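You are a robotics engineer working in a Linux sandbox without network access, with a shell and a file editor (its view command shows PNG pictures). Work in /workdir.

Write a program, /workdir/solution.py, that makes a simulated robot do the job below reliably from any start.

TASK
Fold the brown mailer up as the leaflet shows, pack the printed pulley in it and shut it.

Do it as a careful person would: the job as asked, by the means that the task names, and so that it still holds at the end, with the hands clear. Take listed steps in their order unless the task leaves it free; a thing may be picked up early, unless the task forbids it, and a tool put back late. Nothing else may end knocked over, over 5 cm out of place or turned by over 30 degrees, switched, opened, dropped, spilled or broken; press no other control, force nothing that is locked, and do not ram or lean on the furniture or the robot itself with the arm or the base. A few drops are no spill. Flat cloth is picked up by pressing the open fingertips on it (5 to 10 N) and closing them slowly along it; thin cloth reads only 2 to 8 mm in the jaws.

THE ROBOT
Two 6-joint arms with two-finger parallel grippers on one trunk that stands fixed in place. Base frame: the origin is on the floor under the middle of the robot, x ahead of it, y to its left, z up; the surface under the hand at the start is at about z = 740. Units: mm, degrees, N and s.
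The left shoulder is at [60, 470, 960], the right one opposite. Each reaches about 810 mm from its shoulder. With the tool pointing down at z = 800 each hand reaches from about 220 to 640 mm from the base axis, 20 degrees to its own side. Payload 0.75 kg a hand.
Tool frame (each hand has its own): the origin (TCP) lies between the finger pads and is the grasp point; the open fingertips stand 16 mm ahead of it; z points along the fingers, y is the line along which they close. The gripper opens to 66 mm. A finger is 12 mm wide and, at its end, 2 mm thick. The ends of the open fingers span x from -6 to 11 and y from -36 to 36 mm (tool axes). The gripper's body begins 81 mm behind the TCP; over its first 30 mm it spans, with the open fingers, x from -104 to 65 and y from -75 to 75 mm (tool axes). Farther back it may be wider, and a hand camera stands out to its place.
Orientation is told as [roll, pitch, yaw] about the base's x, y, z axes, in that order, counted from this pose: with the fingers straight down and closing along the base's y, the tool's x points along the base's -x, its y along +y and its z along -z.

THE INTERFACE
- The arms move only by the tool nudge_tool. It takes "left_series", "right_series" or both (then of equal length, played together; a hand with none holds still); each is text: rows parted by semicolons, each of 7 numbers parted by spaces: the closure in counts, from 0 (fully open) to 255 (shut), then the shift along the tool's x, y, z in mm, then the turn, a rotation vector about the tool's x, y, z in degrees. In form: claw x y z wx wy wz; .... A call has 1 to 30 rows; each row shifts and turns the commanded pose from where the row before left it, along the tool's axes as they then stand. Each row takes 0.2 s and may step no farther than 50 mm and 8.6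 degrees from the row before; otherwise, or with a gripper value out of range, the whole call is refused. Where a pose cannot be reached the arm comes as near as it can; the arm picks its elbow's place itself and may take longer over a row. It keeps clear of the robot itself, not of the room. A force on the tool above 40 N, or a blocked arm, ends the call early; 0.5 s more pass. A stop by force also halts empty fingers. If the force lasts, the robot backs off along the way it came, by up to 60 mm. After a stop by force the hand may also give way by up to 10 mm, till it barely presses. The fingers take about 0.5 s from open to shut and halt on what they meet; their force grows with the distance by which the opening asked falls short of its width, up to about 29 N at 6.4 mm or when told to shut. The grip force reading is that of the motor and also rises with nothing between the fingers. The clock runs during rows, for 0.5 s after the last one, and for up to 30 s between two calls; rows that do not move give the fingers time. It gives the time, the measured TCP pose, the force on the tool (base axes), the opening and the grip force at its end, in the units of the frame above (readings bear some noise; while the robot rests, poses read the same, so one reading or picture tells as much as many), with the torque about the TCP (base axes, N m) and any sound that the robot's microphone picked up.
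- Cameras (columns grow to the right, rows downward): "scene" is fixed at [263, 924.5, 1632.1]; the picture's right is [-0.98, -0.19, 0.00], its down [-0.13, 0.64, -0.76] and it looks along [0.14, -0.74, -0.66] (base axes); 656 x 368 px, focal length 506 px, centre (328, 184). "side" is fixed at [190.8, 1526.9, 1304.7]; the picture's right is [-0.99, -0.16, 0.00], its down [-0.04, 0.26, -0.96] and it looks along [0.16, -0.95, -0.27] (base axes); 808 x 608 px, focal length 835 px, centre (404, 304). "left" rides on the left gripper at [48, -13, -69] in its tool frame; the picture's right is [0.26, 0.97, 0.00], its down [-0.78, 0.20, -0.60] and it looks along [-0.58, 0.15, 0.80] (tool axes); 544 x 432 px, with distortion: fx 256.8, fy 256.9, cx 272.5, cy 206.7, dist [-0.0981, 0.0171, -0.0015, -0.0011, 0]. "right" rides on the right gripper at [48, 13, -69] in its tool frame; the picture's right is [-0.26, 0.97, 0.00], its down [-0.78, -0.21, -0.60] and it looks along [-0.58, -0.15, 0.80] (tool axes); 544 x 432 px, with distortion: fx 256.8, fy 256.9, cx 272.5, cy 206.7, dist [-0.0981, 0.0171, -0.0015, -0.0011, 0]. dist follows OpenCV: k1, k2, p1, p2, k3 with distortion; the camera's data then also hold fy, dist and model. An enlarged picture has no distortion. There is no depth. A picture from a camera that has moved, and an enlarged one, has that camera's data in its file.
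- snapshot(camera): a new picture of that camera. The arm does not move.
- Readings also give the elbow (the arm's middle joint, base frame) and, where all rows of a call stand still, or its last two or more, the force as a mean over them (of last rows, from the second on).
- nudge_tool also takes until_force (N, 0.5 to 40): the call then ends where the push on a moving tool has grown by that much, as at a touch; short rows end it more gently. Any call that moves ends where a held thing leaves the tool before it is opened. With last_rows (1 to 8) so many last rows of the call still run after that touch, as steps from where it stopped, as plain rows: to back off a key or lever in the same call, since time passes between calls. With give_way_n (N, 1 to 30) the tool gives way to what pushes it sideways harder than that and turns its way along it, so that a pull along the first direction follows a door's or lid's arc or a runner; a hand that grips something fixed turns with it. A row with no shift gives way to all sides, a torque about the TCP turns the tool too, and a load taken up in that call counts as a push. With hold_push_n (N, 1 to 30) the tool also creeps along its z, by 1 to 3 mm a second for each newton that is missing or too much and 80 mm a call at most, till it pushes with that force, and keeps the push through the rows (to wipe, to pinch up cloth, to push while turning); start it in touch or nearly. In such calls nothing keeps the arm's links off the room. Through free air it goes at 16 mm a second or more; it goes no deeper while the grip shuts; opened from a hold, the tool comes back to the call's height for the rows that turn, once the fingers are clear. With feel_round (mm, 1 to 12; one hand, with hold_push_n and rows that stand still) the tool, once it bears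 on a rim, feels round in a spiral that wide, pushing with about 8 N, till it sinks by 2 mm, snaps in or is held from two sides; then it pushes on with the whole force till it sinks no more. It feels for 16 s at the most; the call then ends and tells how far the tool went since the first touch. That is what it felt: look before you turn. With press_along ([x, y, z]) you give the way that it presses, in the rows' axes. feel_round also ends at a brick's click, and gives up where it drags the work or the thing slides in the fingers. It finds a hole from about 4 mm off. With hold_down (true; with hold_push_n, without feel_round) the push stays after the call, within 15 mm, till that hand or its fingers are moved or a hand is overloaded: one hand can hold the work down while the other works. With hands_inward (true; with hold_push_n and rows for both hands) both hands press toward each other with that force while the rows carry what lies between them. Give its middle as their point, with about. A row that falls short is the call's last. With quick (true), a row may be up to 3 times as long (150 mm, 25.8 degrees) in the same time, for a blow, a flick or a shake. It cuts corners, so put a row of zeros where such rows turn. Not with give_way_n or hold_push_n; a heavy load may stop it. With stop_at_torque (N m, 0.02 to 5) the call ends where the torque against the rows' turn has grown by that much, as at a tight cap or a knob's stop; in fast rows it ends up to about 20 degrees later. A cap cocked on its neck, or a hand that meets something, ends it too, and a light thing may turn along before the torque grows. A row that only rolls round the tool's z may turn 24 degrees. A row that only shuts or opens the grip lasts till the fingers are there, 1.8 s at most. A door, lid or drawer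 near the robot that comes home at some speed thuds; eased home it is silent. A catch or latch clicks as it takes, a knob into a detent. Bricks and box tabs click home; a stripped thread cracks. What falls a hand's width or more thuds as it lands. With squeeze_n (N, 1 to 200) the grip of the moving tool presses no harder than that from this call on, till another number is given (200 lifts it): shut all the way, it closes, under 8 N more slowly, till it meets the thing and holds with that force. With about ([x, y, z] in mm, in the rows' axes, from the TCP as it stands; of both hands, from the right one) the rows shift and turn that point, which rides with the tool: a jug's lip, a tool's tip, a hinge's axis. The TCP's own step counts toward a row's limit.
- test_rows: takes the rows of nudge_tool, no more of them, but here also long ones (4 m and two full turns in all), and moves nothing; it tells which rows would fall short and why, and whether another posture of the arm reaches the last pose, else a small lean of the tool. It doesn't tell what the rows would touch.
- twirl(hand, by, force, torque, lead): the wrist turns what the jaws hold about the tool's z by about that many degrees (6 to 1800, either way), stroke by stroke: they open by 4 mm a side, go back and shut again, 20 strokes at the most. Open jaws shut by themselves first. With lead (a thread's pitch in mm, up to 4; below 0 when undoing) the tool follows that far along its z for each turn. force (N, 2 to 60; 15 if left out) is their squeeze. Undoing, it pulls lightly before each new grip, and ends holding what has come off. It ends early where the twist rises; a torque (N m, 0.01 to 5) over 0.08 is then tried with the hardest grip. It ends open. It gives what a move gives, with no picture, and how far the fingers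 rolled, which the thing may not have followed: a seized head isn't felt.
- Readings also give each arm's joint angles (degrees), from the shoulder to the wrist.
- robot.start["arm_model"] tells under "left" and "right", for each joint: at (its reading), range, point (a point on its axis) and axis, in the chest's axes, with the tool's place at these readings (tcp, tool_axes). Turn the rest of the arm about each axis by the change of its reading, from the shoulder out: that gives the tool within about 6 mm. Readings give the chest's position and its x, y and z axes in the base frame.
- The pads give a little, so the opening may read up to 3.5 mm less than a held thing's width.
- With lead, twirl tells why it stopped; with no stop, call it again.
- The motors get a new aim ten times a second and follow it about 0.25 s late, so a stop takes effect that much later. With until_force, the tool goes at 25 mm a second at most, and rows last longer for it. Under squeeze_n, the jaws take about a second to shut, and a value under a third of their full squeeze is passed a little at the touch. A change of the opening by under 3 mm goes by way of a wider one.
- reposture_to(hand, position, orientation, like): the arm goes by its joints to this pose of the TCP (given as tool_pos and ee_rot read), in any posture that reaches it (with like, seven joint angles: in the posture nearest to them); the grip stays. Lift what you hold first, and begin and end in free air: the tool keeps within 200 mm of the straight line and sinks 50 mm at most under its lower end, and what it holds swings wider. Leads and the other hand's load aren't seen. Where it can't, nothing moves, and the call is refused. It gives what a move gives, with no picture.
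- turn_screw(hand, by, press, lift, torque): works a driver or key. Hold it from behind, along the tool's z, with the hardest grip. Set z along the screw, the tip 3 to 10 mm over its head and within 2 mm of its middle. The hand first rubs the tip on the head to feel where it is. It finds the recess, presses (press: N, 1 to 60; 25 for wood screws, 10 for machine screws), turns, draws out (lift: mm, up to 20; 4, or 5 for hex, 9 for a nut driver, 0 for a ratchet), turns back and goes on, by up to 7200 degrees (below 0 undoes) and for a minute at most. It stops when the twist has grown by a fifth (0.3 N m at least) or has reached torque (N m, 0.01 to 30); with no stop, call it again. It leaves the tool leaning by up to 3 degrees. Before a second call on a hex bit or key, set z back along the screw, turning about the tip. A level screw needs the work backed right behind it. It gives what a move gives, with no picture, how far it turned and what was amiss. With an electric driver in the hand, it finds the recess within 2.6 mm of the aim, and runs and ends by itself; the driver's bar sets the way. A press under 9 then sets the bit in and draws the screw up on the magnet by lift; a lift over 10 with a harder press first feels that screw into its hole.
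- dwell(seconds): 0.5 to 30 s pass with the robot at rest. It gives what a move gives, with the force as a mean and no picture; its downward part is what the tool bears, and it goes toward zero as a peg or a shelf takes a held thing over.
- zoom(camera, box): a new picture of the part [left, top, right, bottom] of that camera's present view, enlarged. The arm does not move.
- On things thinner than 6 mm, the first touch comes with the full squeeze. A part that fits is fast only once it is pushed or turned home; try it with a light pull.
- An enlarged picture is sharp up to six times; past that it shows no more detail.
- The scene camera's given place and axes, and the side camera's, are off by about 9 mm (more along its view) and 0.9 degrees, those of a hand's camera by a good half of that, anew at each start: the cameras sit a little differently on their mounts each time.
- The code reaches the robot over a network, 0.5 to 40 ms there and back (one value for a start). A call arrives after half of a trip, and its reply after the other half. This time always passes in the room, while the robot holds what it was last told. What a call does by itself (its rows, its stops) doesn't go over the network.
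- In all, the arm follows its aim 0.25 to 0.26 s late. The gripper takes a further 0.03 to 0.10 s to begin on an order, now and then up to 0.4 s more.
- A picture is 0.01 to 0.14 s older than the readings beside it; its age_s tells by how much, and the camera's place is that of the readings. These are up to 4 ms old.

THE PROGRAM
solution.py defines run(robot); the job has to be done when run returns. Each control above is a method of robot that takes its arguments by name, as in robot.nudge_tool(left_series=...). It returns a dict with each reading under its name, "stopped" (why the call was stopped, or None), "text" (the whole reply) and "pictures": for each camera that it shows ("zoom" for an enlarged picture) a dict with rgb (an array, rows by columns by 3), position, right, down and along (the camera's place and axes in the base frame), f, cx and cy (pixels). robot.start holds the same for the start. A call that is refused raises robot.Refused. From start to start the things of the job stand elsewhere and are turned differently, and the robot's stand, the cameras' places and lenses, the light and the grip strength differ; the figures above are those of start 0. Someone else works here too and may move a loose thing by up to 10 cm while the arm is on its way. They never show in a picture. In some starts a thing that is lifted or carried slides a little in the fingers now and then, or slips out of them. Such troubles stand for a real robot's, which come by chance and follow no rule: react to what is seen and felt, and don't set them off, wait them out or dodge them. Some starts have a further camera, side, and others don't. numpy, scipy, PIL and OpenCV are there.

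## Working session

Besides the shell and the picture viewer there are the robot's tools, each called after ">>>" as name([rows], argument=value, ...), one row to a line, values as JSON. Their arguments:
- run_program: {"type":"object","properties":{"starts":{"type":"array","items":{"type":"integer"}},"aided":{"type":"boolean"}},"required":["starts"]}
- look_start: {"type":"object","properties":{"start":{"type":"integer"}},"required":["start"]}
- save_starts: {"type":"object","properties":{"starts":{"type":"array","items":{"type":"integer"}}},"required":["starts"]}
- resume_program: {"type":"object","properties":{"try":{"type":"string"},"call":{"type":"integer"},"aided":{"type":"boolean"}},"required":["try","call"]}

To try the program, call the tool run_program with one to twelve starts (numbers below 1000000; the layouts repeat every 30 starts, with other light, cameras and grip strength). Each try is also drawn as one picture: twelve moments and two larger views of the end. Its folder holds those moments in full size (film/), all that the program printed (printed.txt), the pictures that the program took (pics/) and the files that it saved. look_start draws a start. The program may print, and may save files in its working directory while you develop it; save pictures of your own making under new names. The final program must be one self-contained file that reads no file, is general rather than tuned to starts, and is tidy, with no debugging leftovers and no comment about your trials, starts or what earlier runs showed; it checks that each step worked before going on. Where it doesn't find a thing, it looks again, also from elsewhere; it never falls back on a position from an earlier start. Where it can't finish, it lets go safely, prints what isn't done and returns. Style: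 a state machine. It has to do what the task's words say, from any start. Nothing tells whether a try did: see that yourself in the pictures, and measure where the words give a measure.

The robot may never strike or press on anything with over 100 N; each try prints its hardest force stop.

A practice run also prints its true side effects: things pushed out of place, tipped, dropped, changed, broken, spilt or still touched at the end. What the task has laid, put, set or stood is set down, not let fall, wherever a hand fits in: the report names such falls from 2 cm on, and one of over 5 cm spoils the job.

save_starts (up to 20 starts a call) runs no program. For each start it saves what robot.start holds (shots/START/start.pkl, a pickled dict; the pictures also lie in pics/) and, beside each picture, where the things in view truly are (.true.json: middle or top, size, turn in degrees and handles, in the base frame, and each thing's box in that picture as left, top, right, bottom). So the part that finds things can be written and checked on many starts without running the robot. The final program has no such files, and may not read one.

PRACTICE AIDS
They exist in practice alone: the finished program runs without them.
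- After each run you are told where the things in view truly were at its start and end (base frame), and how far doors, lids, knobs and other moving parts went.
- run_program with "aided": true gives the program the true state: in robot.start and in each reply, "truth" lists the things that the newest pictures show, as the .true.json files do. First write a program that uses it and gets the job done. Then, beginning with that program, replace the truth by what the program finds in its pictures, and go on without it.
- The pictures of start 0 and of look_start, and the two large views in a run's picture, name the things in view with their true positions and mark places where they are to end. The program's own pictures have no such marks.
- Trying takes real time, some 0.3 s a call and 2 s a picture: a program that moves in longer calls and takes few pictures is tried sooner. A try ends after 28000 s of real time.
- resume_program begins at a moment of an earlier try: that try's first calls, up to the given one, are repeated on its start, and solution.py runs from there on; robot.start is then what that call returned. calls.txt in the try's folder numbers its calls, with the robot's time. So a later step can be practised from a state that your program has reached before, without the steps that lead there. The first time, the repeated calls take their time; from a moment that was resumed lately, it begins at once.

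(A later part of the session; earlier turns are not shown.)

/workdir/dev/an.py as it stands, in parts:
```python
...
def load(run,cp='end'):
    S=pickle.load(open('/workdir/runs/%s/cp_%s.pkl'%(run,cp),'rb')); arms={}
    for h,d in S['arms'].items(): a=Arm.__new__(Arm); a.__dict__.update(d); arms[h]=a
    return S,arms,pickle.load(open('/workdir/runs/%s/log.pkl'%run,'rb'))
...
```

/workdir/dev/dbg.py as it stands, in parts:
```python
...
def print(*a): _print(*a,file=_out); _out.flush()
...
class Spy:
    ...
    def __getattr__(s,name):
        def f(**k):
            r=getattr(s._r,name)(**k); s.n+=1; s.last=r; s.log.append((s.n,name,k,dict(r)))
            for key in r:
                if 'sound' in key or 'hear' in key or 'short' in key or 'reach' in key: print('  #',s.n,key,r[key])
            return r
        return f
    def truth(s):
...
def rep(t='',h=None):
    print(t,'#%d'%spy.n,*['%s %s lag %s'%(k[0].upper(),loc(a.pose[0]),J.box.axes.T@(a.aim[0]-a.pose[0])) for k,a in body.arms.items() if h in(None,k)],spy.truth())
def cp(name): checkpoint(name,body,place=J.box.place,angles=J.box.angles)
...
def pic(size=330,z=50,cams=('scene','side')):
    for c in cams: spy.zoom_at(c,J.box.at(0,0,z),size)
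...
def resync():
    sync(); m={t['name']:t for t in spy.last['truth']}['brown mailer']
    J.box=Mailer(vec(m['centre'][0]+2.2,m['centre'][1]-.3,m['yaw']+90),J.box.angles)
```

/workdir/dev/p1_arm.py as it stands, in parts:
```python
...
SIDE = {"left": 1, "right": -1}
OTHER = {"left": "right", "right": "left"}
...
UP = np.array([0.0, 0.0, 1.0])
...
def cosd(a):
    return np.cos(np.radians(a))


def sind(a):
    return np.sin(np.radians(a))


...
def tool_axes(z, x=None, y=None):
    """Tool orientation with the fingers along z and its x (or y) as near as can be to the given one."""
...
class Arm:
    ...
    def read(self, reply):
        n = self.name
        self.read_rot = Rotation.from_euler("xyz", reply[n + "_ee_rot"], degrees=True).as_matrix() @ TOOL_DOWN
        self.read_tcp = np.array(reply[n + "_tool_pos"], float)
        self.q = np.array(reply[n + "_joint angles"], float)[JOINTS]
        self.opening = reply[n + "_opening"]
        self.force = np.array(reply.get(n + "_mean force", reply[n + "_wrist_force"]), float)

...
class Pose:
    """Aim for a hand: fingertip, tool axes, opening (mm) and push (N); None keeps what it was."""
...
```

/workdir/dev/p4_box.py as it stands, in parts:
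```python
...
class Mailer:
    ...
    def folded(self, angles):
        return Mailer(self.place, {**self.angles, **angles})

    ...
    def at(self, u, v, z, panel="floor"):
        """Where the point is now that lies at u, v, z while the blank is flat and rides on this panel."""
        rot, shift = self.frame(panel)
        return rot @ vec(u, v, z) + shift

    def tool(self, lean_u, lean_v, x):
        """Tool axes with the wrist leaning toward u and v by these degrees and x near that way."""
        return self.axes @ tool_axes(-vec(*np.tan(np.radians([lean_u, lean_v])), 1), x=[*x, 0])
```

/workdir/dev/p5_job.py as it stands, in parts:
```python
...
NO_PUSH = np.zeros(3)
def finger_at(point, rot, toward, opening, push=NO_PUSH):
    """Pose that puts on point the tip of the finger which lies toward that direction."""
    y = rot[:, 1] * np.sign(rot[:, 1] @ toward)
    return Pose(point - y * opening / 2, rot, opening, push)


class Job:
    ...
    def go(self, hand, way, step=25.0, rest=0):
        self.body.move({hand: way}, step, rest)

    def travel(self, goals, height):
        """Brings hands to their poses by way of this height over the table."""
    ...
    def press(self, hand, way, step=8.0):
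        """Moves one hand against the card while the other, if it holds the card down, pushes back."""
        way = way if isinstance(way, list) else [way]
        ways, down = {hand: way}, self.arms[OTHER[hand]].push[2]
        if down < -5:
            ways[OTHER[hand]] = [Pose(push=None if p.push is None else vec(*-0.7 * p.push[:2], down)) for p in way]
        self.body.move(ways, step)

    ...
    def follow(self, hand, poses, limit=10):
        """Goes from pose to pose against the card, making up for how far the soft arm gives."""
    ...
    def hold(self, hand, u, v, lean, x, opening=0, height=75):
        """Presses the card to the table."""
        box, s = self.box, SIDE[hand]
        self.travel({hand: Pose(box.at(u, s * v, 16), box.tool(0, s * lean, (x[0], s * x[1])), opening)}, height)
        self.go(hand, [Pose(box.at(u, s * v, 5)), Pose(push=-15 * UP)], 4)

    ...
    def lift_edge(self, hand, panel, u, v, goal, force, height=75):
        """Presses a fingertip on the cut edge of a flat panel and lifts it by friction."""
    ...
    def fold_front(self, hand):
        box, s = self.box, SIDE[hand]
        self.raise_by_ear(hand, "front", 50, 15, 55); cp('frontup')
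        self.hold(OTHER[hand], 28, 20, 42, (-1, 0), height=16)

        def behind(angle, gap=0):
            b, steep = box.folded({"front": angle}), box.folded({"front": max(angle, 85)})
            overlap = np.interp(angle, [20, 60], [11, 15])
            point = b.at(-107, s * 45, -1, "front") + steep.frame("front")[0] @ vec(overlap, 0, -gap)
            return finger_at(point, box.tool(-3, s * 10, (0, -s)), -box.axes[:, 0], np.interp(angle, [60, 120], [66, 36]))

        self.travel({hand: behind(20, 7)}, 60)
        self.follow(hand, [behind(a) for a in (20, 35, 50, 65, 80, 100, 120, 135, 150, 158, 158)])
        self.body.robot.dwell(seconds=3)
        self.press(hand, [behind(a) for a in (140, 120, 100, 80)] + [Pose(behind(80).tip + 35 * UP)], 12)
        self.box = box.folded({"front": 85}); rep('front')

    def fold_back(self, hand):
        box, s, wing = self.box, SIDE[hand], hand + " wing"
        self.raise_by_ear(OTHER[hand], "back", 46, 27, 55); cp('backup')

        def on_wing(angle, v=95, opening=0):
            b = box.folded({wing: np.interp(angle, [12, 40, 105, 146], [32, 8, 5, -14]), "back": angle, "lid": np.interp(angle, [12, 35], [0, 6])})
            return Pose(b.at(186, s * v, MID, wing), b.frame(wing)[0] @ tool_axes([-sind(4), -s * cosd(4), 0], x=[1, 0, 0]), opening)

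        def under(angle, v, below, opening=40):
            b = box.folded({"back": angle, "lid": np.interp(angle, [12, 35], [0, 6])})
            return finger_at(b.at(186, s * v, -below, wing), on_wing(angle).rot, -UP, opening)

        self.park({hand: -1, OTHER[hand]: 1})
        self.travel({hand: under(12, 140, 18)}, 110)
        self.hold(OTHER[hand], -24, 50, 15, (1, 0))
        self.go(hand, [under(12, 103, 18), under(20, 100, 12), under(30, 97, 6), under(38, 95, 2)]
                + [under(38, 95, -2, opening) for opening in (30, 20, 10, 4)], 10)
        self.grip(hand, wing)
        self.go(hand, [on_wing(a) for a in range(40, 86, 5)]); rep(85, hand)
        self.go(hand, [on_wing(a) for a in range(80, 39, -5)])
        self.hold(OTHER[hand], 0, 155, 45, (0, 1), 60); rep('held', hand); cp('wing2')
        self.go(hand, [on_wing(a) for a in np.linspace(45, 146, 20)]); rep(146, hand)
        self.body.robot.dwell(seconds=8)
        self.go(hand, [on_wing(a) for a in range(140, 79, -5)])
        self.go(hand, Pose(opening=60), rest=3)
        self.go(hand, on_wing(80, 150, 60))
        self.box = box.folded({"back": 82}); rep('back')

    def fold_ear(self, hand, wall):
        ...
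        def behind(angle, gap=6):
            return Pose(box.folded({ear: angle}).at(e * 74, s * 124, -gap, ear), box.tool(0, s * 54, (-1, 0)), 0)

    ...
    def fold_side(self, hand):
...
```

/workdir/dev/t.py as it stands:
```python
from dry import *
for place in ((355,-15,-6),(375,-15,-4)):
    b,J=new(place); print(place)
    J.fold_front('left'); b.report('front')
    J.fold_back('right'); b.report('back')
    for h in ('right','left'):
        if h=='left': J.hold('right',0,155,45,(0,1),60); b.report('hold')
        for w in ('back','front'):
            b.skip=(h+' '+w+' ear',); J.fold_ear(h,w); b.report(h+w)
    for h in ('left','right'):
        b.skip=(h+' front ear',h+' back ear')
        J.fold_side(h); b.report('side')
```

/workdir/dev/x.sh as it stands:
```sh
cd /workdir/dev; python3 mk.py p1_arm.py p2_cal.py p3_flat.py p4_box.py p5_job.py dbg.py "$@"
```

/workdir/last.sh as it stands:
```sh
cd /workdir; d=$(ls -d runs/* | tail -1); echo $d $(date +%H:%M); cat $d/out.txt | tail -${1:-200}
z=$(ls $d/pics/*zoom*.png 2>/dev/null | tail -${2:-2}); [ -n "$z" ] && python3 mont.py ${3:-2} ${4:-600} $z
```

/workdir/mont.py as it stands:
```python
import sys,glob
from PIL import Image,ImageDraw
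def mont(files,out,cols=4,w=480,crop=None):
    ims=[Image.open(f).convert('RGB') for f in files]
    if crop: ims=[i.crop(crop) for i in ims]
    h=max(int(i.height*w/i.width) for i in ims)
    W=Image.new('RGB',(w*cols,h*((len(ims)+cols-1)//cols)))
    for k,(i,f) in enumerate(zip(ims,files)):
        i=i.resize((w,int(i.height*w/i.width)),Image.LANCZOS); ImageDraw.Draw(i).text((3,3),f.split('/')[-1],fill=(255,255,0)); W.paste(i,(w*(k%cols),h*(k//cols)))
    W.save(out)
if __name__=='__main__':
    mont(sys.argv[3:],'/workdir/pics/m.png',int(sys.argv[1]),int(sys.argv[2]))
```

```bash
sh /workdir/last.sh 150 6 2 500
```

```text
runs/027_start1 16:36
table -0.15988462075063126 #185 L [0.7 174 12] lag [-0.7 0.5 -0.8] box 392,-5,-7 t0 F=72 B=72 lfe=86 rfe=81 lbe=82 rbe=78
edge [-0.8 0.9 -1.0] #186 L [-0.8 170 11] lag [0.8 -1.9 0.8] 
51 #193 L [-1.1 152 52] lag [0.3 3 -3] lt=7 li=44
released #194 L [-0.2 164 58] lag [0.2 0.2 2.8] lt=-0 li=19
CHECKPOINT leftlifted 194
f[-0.4 -1.5 -0.5] #197 L [-13 195 19] lag [-1.7 -6 2.6] lid=4 lt=5 li=30
f[2.5 -3 1.9] #198 L [-18 167 46] lag [3 2.1 2.6] lo=14 lt=12 li=43
f[-0.3 -0.2 3] #199 L [-12 142 76] lag [-2.8 4 -1.9] lo=40 lt=10 li=38
f[-1.0 0.4 -0.3] #200 L [-13 116 90] lag [-1.8 1.0 -1.1] lo=58
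f[-0.4 -0.4 1.8] #201 L [-17 93 87] lag [0.2 -0.3 0.6] lbe=85 lo=79 lt=8 li=36
f[-1.0 0.7 1.0] #202 L [-14 84 78] lag [-0.7 4 -4] lfe=90 lbe=90 lo=90 li=39
f[-1.3 1.0 1.9] #203 L [-15 76 65] lag [-0.0 1.7 -2.8] lt=14 li=54
CHECKPOINT leftover 203
f[0.1 -0.1 -4] #207 L [-15 69 54] lag [-0.2 2.2 -2.6] lfe=93 lbe=93 li=71
f[-0.2 -0.2 -0.3] #208 L [-16 71 39] lag [0.9 -1.6 3] box 392,-7,-7 t0 lo=92 lt=12 li=101
f[0.5 -0.5 -4] #209 L [-15 69 32] lag [0.4 2.4 -2.4] box 391,-10,-6 t0 lfe=90 lbe=90 lo=90 lt=10 li=122
CHECKPOINT left135 211
f[1.1 -0.2 -8] #212 L [-15 70 30] lag [0.5 6 -7] box 391,-11,-7 t0 lt=18
f[1.7 0.8 -11] #213 L [-15 71 29] lag [0.1 9 -9] lt=22 li=118
pinched 28.8 #214 L [-15 72 29] lag [0.3 13 -11] lt=27 li=115
side #216 L [-22 84 77] lag [1.5 1.2 2.5] R [-20 -122 80] lag [-0.2 1.7 -0.1] box 386,5,-8 t4 lt=21 li=119
CHECKPOINT leftside 216
table 3.31180440075309 #227 R [0.5 -174 15] lag [-0.5 -0.4 -4] box 380,-31,-8 t0 F=78 B=78 lt=48 li=114
edge [-14 23 9] #228 R [-14 -146 21] lag [14 -22 -6] box 375,-42,-10 t0 rfe=115 lt=52 ro=2
0 #228 R [-14 -146 21] lag [14 -22 -6] 
released #229 R [-1.0 -183 19] lag [1.0 0.5 0.3] box 375,-43,-10 t1 F=80 B=80 rfe=81 rbe=62 lt=56 li=122 ro=-0
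table 3.271726090589709 #236 R [-0.6 -174 15] lag [0.6 -0.1 -4] box 377,-42,-8 t0 rbe=73 lt=60 li=119
edge [-11 23 9] #237 R [-11 -146 20] lag [11 -22 -6] box 377,-42,-8 t1 rbe=78 ro=2
0 #237 R [-11 -146 20] lag [11 -22 -6] 
released #238 R [2.2 -183 19] lag [-2.2 0.2 0.9] box 376,-42,-8 t1 F=81 rbe=62 ro=-2
table 3.8903014591478495 #245 R [0.8 -174 15] lag [-0.8 -0.3 -5] box 377,-41,-8 t0 B=81 rbe=72 lt=63 li=117
edge [-15 23 8] #246 R [-15 -146 20] lag [15 -22 -5] box 372,-44,-11 t1 rfe=83 ro=2
0 #246 R [-15 -146 20] lag [15 -22 -5] 
released #247 R [-1.8 -182 18] lag [1.8 -0.9 1.2] box 372,-44,-10 t1 rfe=81 rbe=60 ro=-1
    ~~~~~~~~~~~^^^
  File "solution.py", line 718, in fold_side
    self.lift_edge(hand, inner, 0, 200, 45, 10); cp(hand + 'lifted')
    ~~~~~~~~~~~~~~^^^^^^^^^^^^^^^^^^^^^^^^^^^^^
  File "solution.py", line 622, in lift_edge
    raise Trouble("the %s did not come up" % panel)
<run_path>.Trouble: the right inner did not come up

fail #247 L [-20 38 12] lag [-0.4 8 -7] R [-1.8 -182 18] lag [1.8 -0.9 1.2] 
CHECKPOINT end 249
```

View /workdir/pics/m.png

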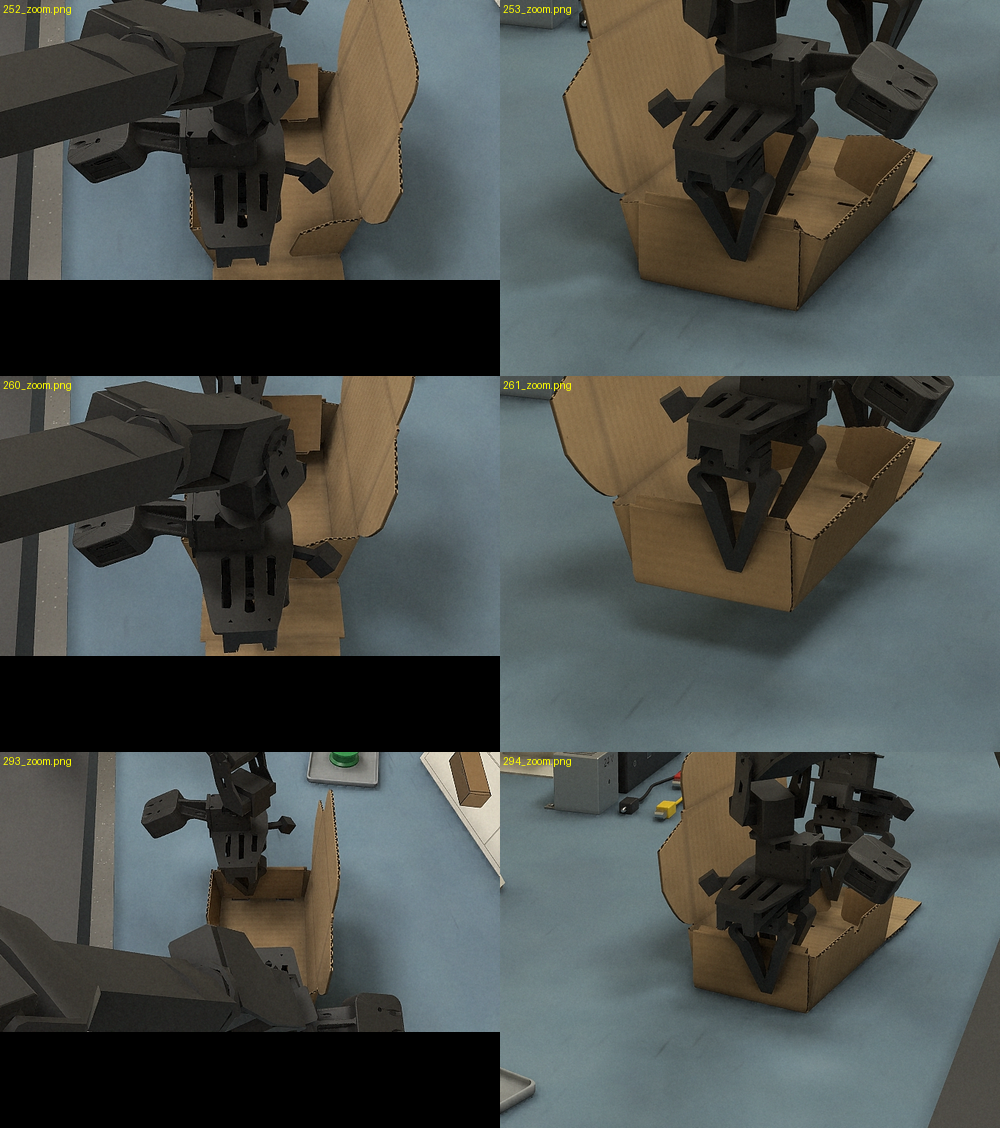

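```bash
cd /workdir && python3 - <<'E'
import pickle
L=pickle.load(open('runs/027_start1/log.pkl','rb'))
keys=set()
for n,name,k,r in L:
    new=set(r)-keys
    if keys and new: print(n,new)
    keys|=set(r)
    t=r['text']
    if any(w in t for w in ('click','thud','sound','hear')): print(n,[l for l in t.split('\n') if any(w in l for w in ('click','thud','sound','hear'))])
print(sorted(keys))
E
du -sh runs; df -h . | tail -1
```

```text
204 {'1.84 times; it has an f, cx and cy of its own'}
205 {'2.87 times; it has an f, cx and cy of its own'}
210 {'2.42 times; it has an f, cx and cy of its own'}
211 {'3.78 times; it has an f, cx and cy of its own'}
214 {'right_mean force', 'left_mean force'}
217 {'2.45 times; it has an f, cx and cy of its own'}
218 {'3.73 times; it has an f, cx and cy of its own'}
248 {'1.85 times; it has an f, cx and cy of its own'}
249 {'2.84 times; it has an f, cx and cy of its own'}
['1.84 times; it has an f, cx and cy of its own', '1.85 times; it has an f, cx and cy of its own', '2.42 times; it has an f, cx and cy of its own', '2.45 times; it has an f, cx and cy of its own', '2.84 times; it has an f, cx and cy of its own', '2.87 times; it has an f, cx and cy of its own', '3.73 times; it has an f, cx and cy of its own', '3.78 times; it has an f, cx and cy of its own', 'chest axes', 'chest position', 'clock', "left joints allow a turn about the tool's z of", 'left_ee_rot', 'left_elbow', 'left_finger_force', 'left_joint angles', 'left_mean force', 'left_opening', 'left_tool_pos', 'left_torque', 'left_wrist_force', 'pictures', "right joints allow a turn about the tool's z of", 'right_ee_rot', 'right_elbow', 'right_finger_force', 'right_joint angles', 'right_mean force', 'right_opening', 'right_tool_pos', 'right_torque', 'right_wrist_force', 'stopped',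 'text', 'truth']
315M	runs
/dev/vda        252G  1.8G   80G   3% /
```

```bash
cd /workdir/dev && python3 - <<'E'
s=open('p5_job.py').read()
i=s.index("        self.lift_edge(hand, inner, 0, 200"); 
s=s[:i]+'''        self.lift_edge(hand, inner, 0, 200, 45, 10); cp(hand + 'lifted')
        self.roll_side(hand)

    def roll_side(self, hand):
        box, s = self.box, SIDE[hand]
        outer, top, inner = (hand + " " + n for n in ("outer", "top", "inner"))
        out = box.axes[:, 1] * s

        def pushing(rise, over, bend, r, gap, lean, backing):
            point = box.folded({outer: rise, top: over, inner: bend}).at(-15, s * (148 + r), -gap, inner)
            twist = np.interp(rise, [10, 90], [90, 0])
            rot = box.tool(np.interp(lean, [0, 25, 45], [-3, 0, 6]), s * lean, (cosd(twist), s * sind(twist)))
            opening = max((box.at(0, s * backing, 0) - point) @ out / cosd(lean), 0)
            return finger_at(point, rot, -out, opening)

        self.travel({hand: Pose(box.at(-8, s * 220, 14), pushing(0, 0, 0, 0, 0, 45, 0).rot, 0)}, 90)
        self.go(hand, [Pose(box.at(-8, s * v, 9)) for v in (215, 200)], 10)
        self.follow(hand, [pushing(*p) for p in (
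            (5, 4, 28, 42, 10, 45, 0), (18, 10, 38, 36, 6, 42, 0), (40, 10, 38, 30, 5, 35, 0), (65, 9, 35, 22, 4, 28, 0),
            (90, 9, 33, 15, 2, 26, 0), (90, 25, 40, 15, 1, 26, 0), (90, 40, 40, 15, 1, 26, 100), (90, 55, 42, 17, 1, 26, 94))], 12)
        cp(hand + 'over'); pic(250)
        self.travel({OTHER[hand]: Pose(box.at(-20, -s * 120, 80), self.arms[OTHER[hand]].aim[1])}, 80)
        self.follow(hand, [pushing(*p) for p in ((90, 70, 45, 22, 1, 22, 91), (90, 80, 55, 30, 1, 12, 90), (90, 80, 72, 38, 0, 5, 90))], 10)
        pic(250); cp(hand + '150')
        self.go(hand, Pose(box.at(-15, s * 82, 15), box.tool(-3, 0, (1, 0)), 0, -4 * UP), rest=4)
        rep('pinched %g' % self.arms[hand].opening, hand); pic(250); cp(hand + 'pinched')
        self.go(hand, Pose(opening=36), rest=3); rep('opened', hand)
        self.go(hand, Pose(box.at(-20, s * 80, 80), push=NO_PUSH))
        self.box = box.folded({outer: 90, top: 90, inner: 90}); rep('side')
'''
open('p5_job.py','w').write(s)
s=open('dbg.py').read()
s=s.replace("            return r\n","            for l in r['text'].split('\\n'):\n                if any(w in l for w in ('click','thud')): print('  #',s.n,l[:200])\n            return r\n",1)
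open('dbg.py','w').write(s)
E
python3 t.py | sed -n 9,10p
cat > e.py <<'E'
def exp():
    J.roll_side('left'); resync(); cp('leftside'); assert J.box.angles['left outer']>85
    J.fold_side('right'); resync(); cp('rightside'); pic(250)
E
sh x.sh e.py ../runs/027_start1/cp_leftlifted.pkl
```

```text
== side rows 170 | 
== side rows 183 | 
resume at call 194
```

>>> resume_program(try="027_start1", call=194, aided=true)

```text
start 1: the program ran to its end; ended at 378 s after 48 calls; force stops 0; side effects: po box left inner is still touched; picture: runs/028_start1/film.png
truly, at the start (base frame, mm): brown mailer middle [393.0, 18.0, 741.0], turned -96.0 degrees; printed pulley middle [562.0, 301.0, 756.0], turned 72.0 degrees; brown mailer inside top [397.0, 17.0, 743.0], turned -96.0 degrees; brown mailer right front ear middle [304.0, -83.0, 741.0], turned to -0.0 degrees (shut 90.0, open 0.0); brown mailer right outer wall middle [382.0, -97.0, 741.0], turned to -0.0 degrees (shut 90.0, open 0.0); brown mailer right wall top middle [379.0, -127.0, 741.0], turned to 0.0 degrees (shut 90.0, open 0.0); brown mailer right inner wall middle [376.0, -156.0, 741.0], turned to 0.0 degrees (shut 90.0, open 0.0); brown mailer front wall middle [313.0, 25.0, 741.0], turned to 0.0 degrees (shut 90.0, open 0.0); brown mailer right back ear middle [461.0, -98.0, 741.0], turned to 0.0 degrees (shut 90.0, open 0.0); brown mailer back wall middle [473.0, 10.0, 741.0], turned to -0.0 degrees (shut 90.0, open 0.0); brown mailer left inner wall middle [410.0, 191.0, 741.0], turned to 0.0 degrees (shut 90.0, open 0.0); brown mailer left wall top middle [407.0, 162.0, 741.0], turned to 0.0 degrees (shut 90.0, open 0.0); brown mailer left front ear middle [325.0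, 133.0, 741.0], turned to -0.0 degrees (shut 90.0, open 0.0); brown mailer left outer wall middle [404.0, 132.0, 741.0], turned to -0.0 degrees (shut 90.0, open 0.0); brown mailer right lid wing middle [543.0, -94.0, 741.0], turned to 0.0 degrees (shut 90.0, open 0.0); brown mailer lid middle [552.0, 2.0, 741.0], turned to -0.0 degrees (shut 90.0, open 0.0)
truly, at the end (base frame, mm): brown mailer middle [379.0, -116.0, 741.0], turned -90.0 degrees; printed pulley middle [562.0, 301.0, 756.0], turned 72.0 degrees; brown mailer inside top [383.0, -116.0, 743.0], turned -90.0 degrees; brown mailer left wall top middle [379.0, 15.0, 778.0], turned to 20.5 degrees (shut 90.0, open 0.0); brown mailer right front ear middle [335.0, -205.0, 774.0], turned to 80.8 degrees (shut 90.0, open 0.0); brown mailer right outer wall middle [379.0, -231.0, 742.0], turned to 0.0 degrees (shut 90.0, open 0.0); brown mailer left outer wall middle [379.0, -7.0, 759.0], turned to 39.7 degrees (shut 90.0, open 0.0); brown mailer right back ear middle [423.0, -206.0, 774.0], turned to 77.4 degrees (shut 90.0, open 0.0); brown mailer left inner wall middle [379.0, 6.0, 805.0], turned to 53.2 degrees (shut 90.0, open 0.0); brown mailer right wall top middle [379.0, -261.0, 742.0], turned to -0.1 degrees (shut 90.0, open 0.0); brown mailer left front ear middle [335.0, -31.0, 774.0], turned to 89.9 degrees (shut 90.0, open 0.0); brown mailer left back ear middle [422.0, -31.0, 774.0], turned to 88.9 degrees (shut 90.0, open 0.0); brown mailer right inner wall middle [379.0, -290.0, 742.0], turned to 0.8 degrees (shut 90.0, open 0.0); brown mailer front wall middle [313.0, -116.0, 765.0], turned to 63.9 degrees (shut 90.0, open 0.0); brown mailer back wall middle [444.0, -116.0, 766.0], turned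 to 64.6 degrees (shut 90.0, open 0.0); brown mailer right lid wing middle [476.0, -212.0, 839.0], turned to 0.7 degrees (shut 90.0, open 0.0)
truly, parts that move: brown mailer right front ear turns from 90 (shut) to 0 (open) degrees: -0 at the start, -0 to 133.4 on the way, 80.8 at the end; brown mailer right outer wall turns from 90 (shut) to 0 (open) degrees: -0 at the start, -0 to 0.3 on the way, 0 at the end; brown mailer right wall top turns from 90 (shut) to 0 (open) degrees: 0 at the start, -1 to 0 on the way, -0.1 at the end; brown mailer right inner wall turns from 90 (shut) to 0 (open) degrees: 0 at the start, 0 to 1.2 on the way, 0.8 at the end; brown mailer front wall turns from 90 (shut) to 0 (open) degrees: 0 at the start, 0 to 71.5 on the way, 63.9 at the end; brown mailer right back ear turns from 90 (shut) to 0 (open) degrees: 0 at the start, 0 to 77.8 on the way, 77.4 at the end; brown mailer back wall turns from 90 (shut) to 0 (open) degrees: -0 at the start, -0 to 71.9 on the way, 64.6 at the end; brown mailer left inner wall turns from 90 (shut) to 0 (open) degrees: 0 at the start, 0 to 65.5 on the way, 53.2 at the end
```

```bash
sh /workdir/last.sh 150 4 2 500
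```

```text
runs/028_start1 16:45
f[0.2 -2.1 -0.4] #197 L [-13 195 21] lag [-2.4 -6 2.3] box 392,-5,-7 t0 F=72 B=72 lid=4 lfe=86 rfe=81 lbe=82 rbe=78 lt=5 li=31
f[0.4 -1.3 -1.0] #198 L [-19 163 48] lag [4 4 2.7] lo=21 lt=11 li=39
f[-0.4 -0.3 -0.6] #199 L [-16 140 67] lag [1.3 0.9 3] lo=44 lt=9 li=35
f[-0.8 0.1 -0.2] #200 L [-17 111 74] lag [2.2 -0.3 4] lo=69 lt=7 li=30
f[-0.8 -0.2 1.8] #201 L [-15 81 75] lag [-0.5 -0.6 -0.4] lfe=92 lbe=92 lo=91
f[-1.1 -0.2 4] #202 L [-14 72 72] lag [-1.1 0.6 -3] lfe=107 lbe=108 lo=96 lt=10 li=34
f[-0.8 0.6 -0.2] #203 L [-14 78 65] lag [-1.0 7 -7] lfe=89 lbe=89 lo=88 lt=14 li=59
f[0.4 0.2 -6] #204 L [-15 74 61] lag [-0.5 6 -9] lfe=102 lbe=102 lo=94 lt=10 li=62
CHECKPOINT leftover 204
f[4 -1.4 -21] #208 L [-15 66 59] lag [-0.3 10 -16] F=69 B=69 lfe=138 lbe=138 lo=102 li=59
f[4 -0.9 -25] #209 L [-15 60 55] lag [-0.5 15 -22] F=63 B=62 lfe=153 lbe=151 lo=109
f[6 -1.8 -24] #210 L [-14 61 46] lag [-1.0 15 -24] B=64 lt=30 li=64
CHECKPOINT left150 212
pinched 29.4 #213 L [-14 61 46] lag [-0.7 21 -31] 
CHECKPOINT leftpinched 215
opened #216 L [-14 61 44] lag [-1.4 21 -29] box 393,-5,-7 t0 lbe=153 lt=34 li=60
side #217 L [-23 77 78] lag [2.7 3.0 2.1] R [-20 -122 80] lag [0.5 1.8 -0.1] box 386,-10,-4 t0 lfe=92 lbe=91 lo=89 lt=18 li=42
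CHECKPOINT leftside 217
table 2.8325096252578987 #225 R [1.8 -173 15] lag [-1.8 -1.3 -4] box 398,-114,9 t0 lfe=90 lbe=89 lo=39 lt=21 li=52
edge [-15 25 8] #226 R [-15 -144 20] lag [15 -24 -5] box 386,-115,4 t1 rfe=133
0 #226 R [-15 -144 20] lag [15 -24 -5] 
released #227 R [-0.9 -183 19] lag [0.9 -0.1 1.2] box 386,-115,4 t0 rfe=81
table 2.944784938906423 #230 R [1.4 -172 15] lag [-1.4 -1.5 -4] 
edge [-14 26 9] #231 R [-14 -143 22] lag [14 -25 -6] box 383,-115,2 t2 rfe=124 lo=42
0 #231 R [-14 -143 22] lag [14 -25 -6] 
released #232 R [0.4 -183 19] lag [-0.4 0.3 1.0] box 383,-116,2 t0 rfe=81 lo=40
table 3.098904771944717 #238 R [2.8 -173 15] lag [-2.8 -0.9 -4] box 383,-115,2 t0 
edge [-15 25 9] #239 R [-15 -144 21] lag [15 -24 -5] box 379,-116,0 t1 rfe=113 lo=41
0 #239 R [-15 -144 21] lag [15 -24 -5] 
released #240 R [-0.9 -183 20] lag [0.9 0.1 0.5] box 379,-116,0 t0 rfe=81
~~~~~~~~~^^^^^^^^^
  File "solution.py", line 718, in fold_side
    self.lift_edge(hand, inner, 0, 200, 45, 10); cp(hand + 'lifted')
    ~~~~~~~~~~~~~~^^^^^^^^^^^^^^^^^^^^^^^^^^^^^
  File "solution.py", line 622, in lift_edge
    raise Trouble("the %s did not come up" % panel)
<run_path>.Trouble: the right inner did not come up

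fail #240 L [-25 47 -0.8] lag [5 -0.9 6] R [-0.9 -183 20] lag [0.9 0.1 0.5] 
CHECKPOINT end 242
```

```bash
cd /workdir/dev && python3 - <<'E'
s=open('p5_job.py').read()
def R(a,b):
    global s
    assert a in s,a
    s=s.replace(a,b)
R("""(40, 10, 38, 30, 5, 35, 0), (65, 9, 35, 22, 4, 28, 0),
            (90, 9, 33, 15, 2, 26, 0), (90, 25, 40, 15, 1, 26, 0), (90, 40, 40, 15, 1, 26, 100), (90, 55, 42, 17, 1, 26, 94))], 12)""",
"""(40, 10, 38, 35, 5, 35, 0), (65, 9, 36, 35, 4, 28, 0),
            (88, 9, 38, 33, 2, 26, 90), (90, 14, 56, 30, 1, 26, 102))], 8)""")
R("((90, 70, 45, 22, 1, 22, 91), (90, 80, 55, 30, 1, 12, 90), (90, 80, 72, 38, 0, 5, 90))], 10)","((90, 15, 78, 34, 1, 26, 91), (90, 15, 100, 38, 1, 18, 90), (90, 25, 112, 40, 1, 8, 90), (90, 50, 105, 42, 0, 3, 90))], 8)")
R("        cp(hand + 'over'); pic(250)\n","        cp(hand + 'over')\n")
R("(20, 35, 50, 65, 80, 100, 120, 135, 150, 158, 158)","(20, 35, 50, 65, 80, 100, 120, 135, 150, 162, 168, 168)")
R("for a in (140, 120, 100, 80)] + [Pose(behind(80).tip + 35 * UP)], 12)","for a in (140, 120, 100, 85)] + [Pose(behind(85).tip + 35 * UP)], 12)")
R("tool_axes([-sind(4), -s * cosd(4), 0]","tool_axes([-sind(skew), -s * cosd(skew), 0]")
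R("""            b = box.folded({wing: np.interp(angle, [12, 40, 105, 146], [32, 8, 5, -14]), "back": angle, "lid": np.interp(angle, [12, 35], [0, 6])})
""","""            b = box.folded({wing: np.interp(angle, [12, 40, 105, 146], [32, 8, 5, -14]), "back": angle, "lid": np.interp(angle, [12, 35, 100, 160], [0, 6, 4, -9])})
            skew = np.interp(angle, [15, 38], [4, 22])
""")
R("self.go(hand, [on_wing(a) for a in np.linspace(45, 146, 20)]); rep(146, hand)","self.go(hand, [on_wing(a) for a in range(45, 141, 5)]); rep(140, hand)\n        self.follow(hand, [on_wing(a) for a in (150, 160, 160)], 8)")
R("self.go(hand, [on_wing(a) for a in range(140, 79, -5)])","self.press(hand, [Pose(push=NO_PUSH)] + [on_wing(a) for a in range(155, 84, -5)], 25)")
R("on_wing(80, 150, 60)","on_wing(85, 150, 60)")
R(".at(e * 74, s * 124, -gap, ear)",".at(e * 70, s * 124, -gap, ear)")
R("box.tool(0, s * 54, (-1, 0)), 0)","box.tool(0, s * 53, (-1, 0)), 0)")
open('p5_job.py','w').write(s)
E
python3 t.py
cat > e.py <<'E'
def exp():
    J.fold_front('left'); resync(); cp('front')
    J.fold_back('right'); resync(); cp('back')
    for h in ('right','left'):
        if h=='left': J.hold('right',0,155,45,(0,1),60)
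        for w in ('back','front'): J.fold_ear(h,w); resync()
    cp('ears'); pic()
    for h in ('left','right'):
        J.fold_side(h); resync(); cp(h+'side'); pic(); assert J.box.angles[h+' inner']+J.box.angles[h+' top']>170
E
sh x.sh e.py ../runs/018_start1/cp_placed.pkl
```

```text
(355, -15, -6)
== front rows 177 | speed -53 l raise_by_ear:126; q5 14 l raise_by_ear:134
== back rows 334 | limit 5 l 2 raise_by_ear:127; table 10 r rail fold_back:171; stand 14 r rail press:36
== rightback rows 53 | R>right wing 4 rail press:36
== rightfront rows 43 | stand 17 r cam tr@fold_ear:192; R>right wing 5 mount press:36
== hold rows 26 | 
== leftback rows 56 | L>left wing 4 rail press:36
== leftfront rows 43 | L>left wing 5 mount press:36
== side rows 170 | 
== side rows 183 | 
(375, -15, -4)
== front rows 177 | speed -55 l raise_by_ear:126; q5 13 l raise_by_ear:134
== back rows 334 | limit 2 l 2 raise_by_ear:127; table 10 r rail fold_back:171
== rightback rows 53 | R>right wing 4 rail press:36
== rightfront rows 43 | R>right wing 5 mount press:36
== hold rows 26 | 
== leftback rows 56 | L>left wing 4 rail press:36
== leftfront rows 43 | L>left wing 5 mount press:36
== side rows 171 | 
== side rows 180 | 
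resume at call 27
```

>>> resume_program(try="018_start1", call=27, aided=true)

```text
start 1: the program ran to its end; ended at 98 s after 46 calls; force stops 1, the hardest at 40 N; side effects: po box is still touched; po box front is still touched; picture: runs/029_start1/film.png
truly, at the start (base frame, mm): brown mailer middle [393.0, 18.0, 741.0], turned -96.0 degrees; printed pulley middle [562.0, 301.0, 756.0], turned 72.0 degrees; brown mailer inside top [397.0, 17.0, 743.0], turned -96.0 degrees; brown mailer right front ear middle [304.0, -83.0, 741.0], turned to -0.0 degrees (shut 90.0, open 0.0); brown mailer right outer wall middle [382.0, -97.0, 741.0], turned to -0.0 degrees (shut 90.0, open 0.0); brown mailer right wall top middle [379.0, -127.0, 741.0], turned to 0.0 degrees (shut 90.0, open 0.0); brown mailer right inner wall middle [376.0, -156.0, 741.0], turned to 0.0 degrees (shut 90.0, open 0.0); brown mailer front wall middle [313.0, 25.0, 741.0], turned to 0.0 degrees (shut 90.0, open 0.0); brown mailer right back ear middle [461.0, -98.0, 741.0], turned to 0.0 degrees (shut 90.0, open 0.0); brown mailer back wall middle [473.0, 10.0, 741.0], turned to -0.0 degrees (shut 90.0, open 0.0); brown mailer left inner wall middle [410.0, 191.0, 741.0], turned to 0.0 degrees (shut 90.0, open 0.0); brown mailer left wall top middle [407.0, 162.0, 741.0], turned to 0.0 degrees (shut 90.0, open 0.0); brown mailer left front ear middle [325.0, 133.0, 741.0], turned to -0.0 degrees (shut 90.0, open 0.0); brown mailer left outer wall middle [404.0, 132.0, 741.0], turned to -0.0 degrees (shut 90.0, open 0.0); brown mailer right lid wing middle [543.0, -94.0, 741.0], turned to 0.0 degrees (shut 90.0, open 0.0); brown mailer lid middle [552.0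, 2.0, 741.0], turned to -0.0 degrees (shut 90.0, open 0.0)
truly, at the end (base frame, mm): brown mailer middle [378.0, -2.0, 741.0], turned -95.0 degrees; printed pulley middle [562.0, 301.0, 756.0], turned 72.0 degrees; brown mailer inside top [382.0, -2.0, 743.0], turned -95.0 degrees; brown mailer front wall middle [338.0, 2.0, 764.0], turned to 122.1 degrees (shut 90.0, open 0.0); brown mailer back wall middle [459.0, -8.0, 742.0], turned to 0.2 degrees (shut 90.0, open 0.0); brown mailer left front ear middle [347.0, 110.0, 762.0], turned to 1.6 degrees (shut 90.0, open 0.0); brown mailer left outer wall middle [388.0, 113.0, 741.0], turned to -0.0 degrees (shut 90.0, open 0.0); brown mailer right back ear middle [448.0, -116.0, 742.0], turned to 0.8 degrees (shut 90.0, open 0.0); brown mailer right outer wall middle [369.0, -116.0, 742.0], turned to 0.4 degrees (shut 90.0, open 0.0); brown mailer right front ear middle [329.0, -106.0, 763.0], turned to -0.1 degrees (shut 90.0, open 0.0); brown mailer left wall top middle [390.0, 143.0, 742.0], turned to 1.1 degrees (shut 90.0, open 0.0); brown mailer right wall top middle [367.0, -146.0, 742.0], turned to -0.0 degrees (shut 90.0, open 0.0); brown mailer left back ear middle [466.0, 100.0, 742.0], turned to 0.3 degrees (shut 90.0, open 0.0); brown mailer lid middle [537.0, -15.0, 742.0], turned to -0.1 degrees (shut 90.0, open 0.0); brown mailer left inner wall middle [393.0, 172.0, 742.0], turned to -0.0 degrees (shut 90.0, open 0.0); brown mailer right lid wing middle [530.0, -111.0, 742.0], turned to 0.2 degrees (shut 90.0, open 0.0)
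truly, parts that move: brown mailer right front ear turns from 90 (shut) to 0 (open) degrees: -0 at the start, -0.1 to -0 on the way, -0.1 at the end; brown mailer right outer wall turns from 90 (shut) to 0 (open) degrees: -0 at the start, -0 to 0.7 on the way, 0.4 at the end; brown mailer right wall top turns from 90 (shut) to 0 (open) degrees: 0 at the start, 0 to 0 on the way, -0 at the end; brown mailer right inner wall turns from 90 (shut) to 0 (open) degrees: 0 at the start, 0 to 0 on the way, -0 at the end; brown mailer front wall turns from 90 (shut) to 0 (open) degrees: 0 at the start, 0 to 122.4 on the way, 122.1 at the end; brown mailer right back ear turns from 90 (shut) to 0 (open) degrees: 0 at the start, 0 to 0.8 on the way, 0.8 at the end; brown mailer back wall turns from 90 (shut) to 0 (open) degrees: -0 at the start, -0 to 0.3 on the way, 0.2 at the end; brown mailer left inner wall turns from 90 (shut) to 0 (open) degrees: 0 at the start, 0 to 0 on the way, -0 at the end
```

```bash
sh /workdir/last.sh 200 6 2 500 | grep -v '^f.*[rl][fb]e=[0-9]*$' | cut -c1-150
```

```text
runs/029_start1 16:56
table -0.28948005593440485 #32 L [-75 109 12] lag [-1.2 1.4 -0.7] box 374,-4,-3 t0 
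edge [-0.6 -0.3 -0.0] #33 L [-77 105 13] lag [0.6 -0.7 -0.3] 
18 #35 L [-89 87 28] lag [12 17 -5] 
released #36 L [-75 117 36] lag [-0.7 -0.3 -0.2] box 374,-3,-3 t0 
table -0.6251779254906751 #43 L [-76 111 12] lag [-0.3 -1.3 -0.4] 
edge [-2.2 0.9 -1.2] #44 L [-78 106 12] lag [2.2 -1.9 0.6] box 375,-3,-3 t0 
44 #51 L [-80 91 47] lag [1.5 1.3 -1.1] box 374,-3,-3 t0 lfe=44
released #52 L [-76 106 55] lag [-0.2 -1.6 1.0] lfe=18
grip 2 #55 L [-75 100 21] lag [-0.7 -1.0 1.1] lfe=54
raised #56 L [-53 101 29] lag [1.0 -1.4 2.1] F=49
CHECKPOINT frontup 60
f[0.6 -0.9 -1.1] #64 L [-73 45 7] lag [2.4 -0.4 0.9] box 374,-2,-3 t0 
f[1.3 -1.0 0.4] #65 L [-70 46 15] lag [5 -0.6 4] box 375,-2,-3 t0 F=25
f[2.4 -0.1 1.8] #66 L [-65 45 23] lag [10 0.1 5] F=34
f[4 -0.7 0.6] #67 L [-56 44 32] lag [10 1.1 3] box 376,-3,-3 t0 F=47
f[3 -0.6 -2.6] #68 L [-29 45 42] lag [-7 -0.5 -2.1] box 378,-2,-4 t0 F=82
f[2.8 -0.1 -4] #69 L [-25 45 42] lag [-1.7 -0.2 -1.2] F=94
f[3 -0.5 -7] #70 L [-21 44 38] lag [1.9 0.7 -1.7] F=108
y", line 551, in press
    self.body.move(ways, step)
    ~~~~~~~~~~~~~~^^^^^^^^^^^^
  File "solution.py", line 273, in move
    raise Trouble(stop)
<run_path>.Trouble: stopped in row 2 (right hand): the force on the tool passed its limit at 40 N (the readings are from after the stop); the commande

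CHECKPOINT end 73
```

```bash
cd /workdir && cat dev/an.py && python3 - <<'E'
import pickle,numpy as np
np.set_printoptions(suppress=True,linewidth=200,precision=1)
L=pickle.load(open('runs/029_start1/log.pkl','rb'))
for n,name,k,r in L:
    if name=='nudge_tool' and (n<37 or n>60 or n in(43,44,45)): print(n,'R',np.array(r['right_wrist_force']),r['right_tool_pos'],'L',np.array(r['left_wrist_force']),r['left_tool_pos'])
E
```

```text
import sys,pickle
exec(open('/workdir/dev/p1_arm.py').read())
np.set_printoptions(suppress=True,linewidth=200,precision=2)
def load(run,cp='end'):
    S=pickle.load(open('/workdir/runs/%s/cp_%s.pkl'%(run,cp),'rb')); arms={}
    for h,d in S['arms'].items(): a=Arm.__new__(Arm); a.__dict__.update(d); arms[h]=a
    return S,arms,pickle.load(open('/workdir/runs/%s/log.pkl'%run,'rb'))
def torques(a,r):
    a.read(r); at,rot,pts,ax=a.chain(a.q); tcp=at-rot@TIP
    F=np.array(r[a.name+'_wrist_force']); T=np.array(r[a.name+'_torque'])
    return -(cross(ax,tcp-pts)@F/1000+ax@T), cross(ax,at-pts)/1000
28 R [-1.8 -3.5  2.1] [350.6, -19.8, 776.8] L [ 3.  -3.6 -2.2] [371.4, 106.5, 852.9]
29 R [-2.7 -4.1 16.7] [351.8, -18.6, 762.2] L [ 2.7 -2.6 -1.3] [371.4, 106.7, 853.0]
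30 R [-2.8 -2.9 16.5] [351.8, -18.6, 762.2] L [ 1.8 -0.7  1.6] [309.7, 123.3, 778.6]
31 R [-2.2 -2.9 16.3] [351.8, -18.6, 762.3] L [-2.2  3.9  1.9] [310.6, 116.8, 772.0]
32 R [-2.7 -2.9 16.4] [351.9, -18.6, 762.2] L [-1.8  4.4  8.5] [311.2, 115.6, 766.7]
33 R [ -3.  -12.9  19.1] [351.8, -18.7, 762.3] L [-1.6 18.5  4.5] [308.8, 111.3, 767.1]
34 R [ -3.1 -12.   18.7] [351.8, -18.8, 762.3] L [ 5.9  7.1 -4.3] [308.3, 111.2, 769.6]
35 R [-1.7 -8.7 16. ] [351.8, -18.4, 762.4] L [ 0.   0.6 -3.1] [295.8, 94.4, 782.6]
36 R [-1.2 -2.4 15.7] [352.1, -17.8, 762.5] L [ 2.  -3.8 -2.9] [311.0, 123.0, 791.0]
43 R [-2.2 -2.  15.4] [352.2, -17.8, 762.4] L [-1.   1.7 11.1] [310.4, 117.8, 766.7]
44 R [-1.1 -8.7 16.7] [352.2, -17.9, 762.5] L [-3.5 15.7  5.6] [307.9, 112.2, 766.6]
45 R [ -1.4 -10.   17.7] [352.1, -17.8, 762.6] L [ 5.6  6.  -3.9] [307.4, 112.3, 769.4]
61 R [-3.3 -3.7  2.7] [412.6, -36.2, 775.8] L [ 0.5 -0.9 -1.2] [326.5, 134.0, 805.3]
62 R [-3.5 -4.  16.6] [414.5, -36.1, 761.8] L [ 0.6 -0.8 -1.5] [326.8, 133.8, 805.7]
63 R [-2.2 -2.3 16.8] [414.5, -36.0, 761.9] L [-0.1 -0.7  1.4] [299.6, 53.7, 762.4]
64 R [-2.  -4.  17.7] [414.6, -36.0, 761.8] L [-4.1  5.   1.5] [305.1, 52.5, 761.7]
65 R [-0.7 -2.9 15.6] [414.8, -35.8, 761.9] L [-1.8  1.  -3.5] [308.3, 52.5, 770.0]
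66 R [-1.2 -3.  14.3] [414.8, -35.9, 761.9] L [-6.   5.6 -2.2] [312.8, 51.6, 777.9]
67 R [ 2.9 -1.6 14.6] [416.0, -36.5, 761.6] L [-12.1   8.3   2.7] [321.8, 50.5, 786.2]
68 R [ 5.  -0.1 12.2] [416.2, -36.4, 761.9] L [-7.7  4.1  0.6] [348.3, 50.3, 796.6]
69 R [ 4.9 -0.5 13.2] [416.2, -36.3, 761.8] L [-7.9  5.5  4.4] [352.2, 49.5, 796.6]
70 R [ 3.5 -2.5 14.1] [416.4, -36.3, 761.9] L [-9.2  6.1  7.3] [356.9, 48.6, 793.4]
71 R [-2.  -1.4  2.7] [416.3, -36.1, 761.6] L [ 1.9 -4.5  0. ] [362.4, 47.7, 785.0]
```

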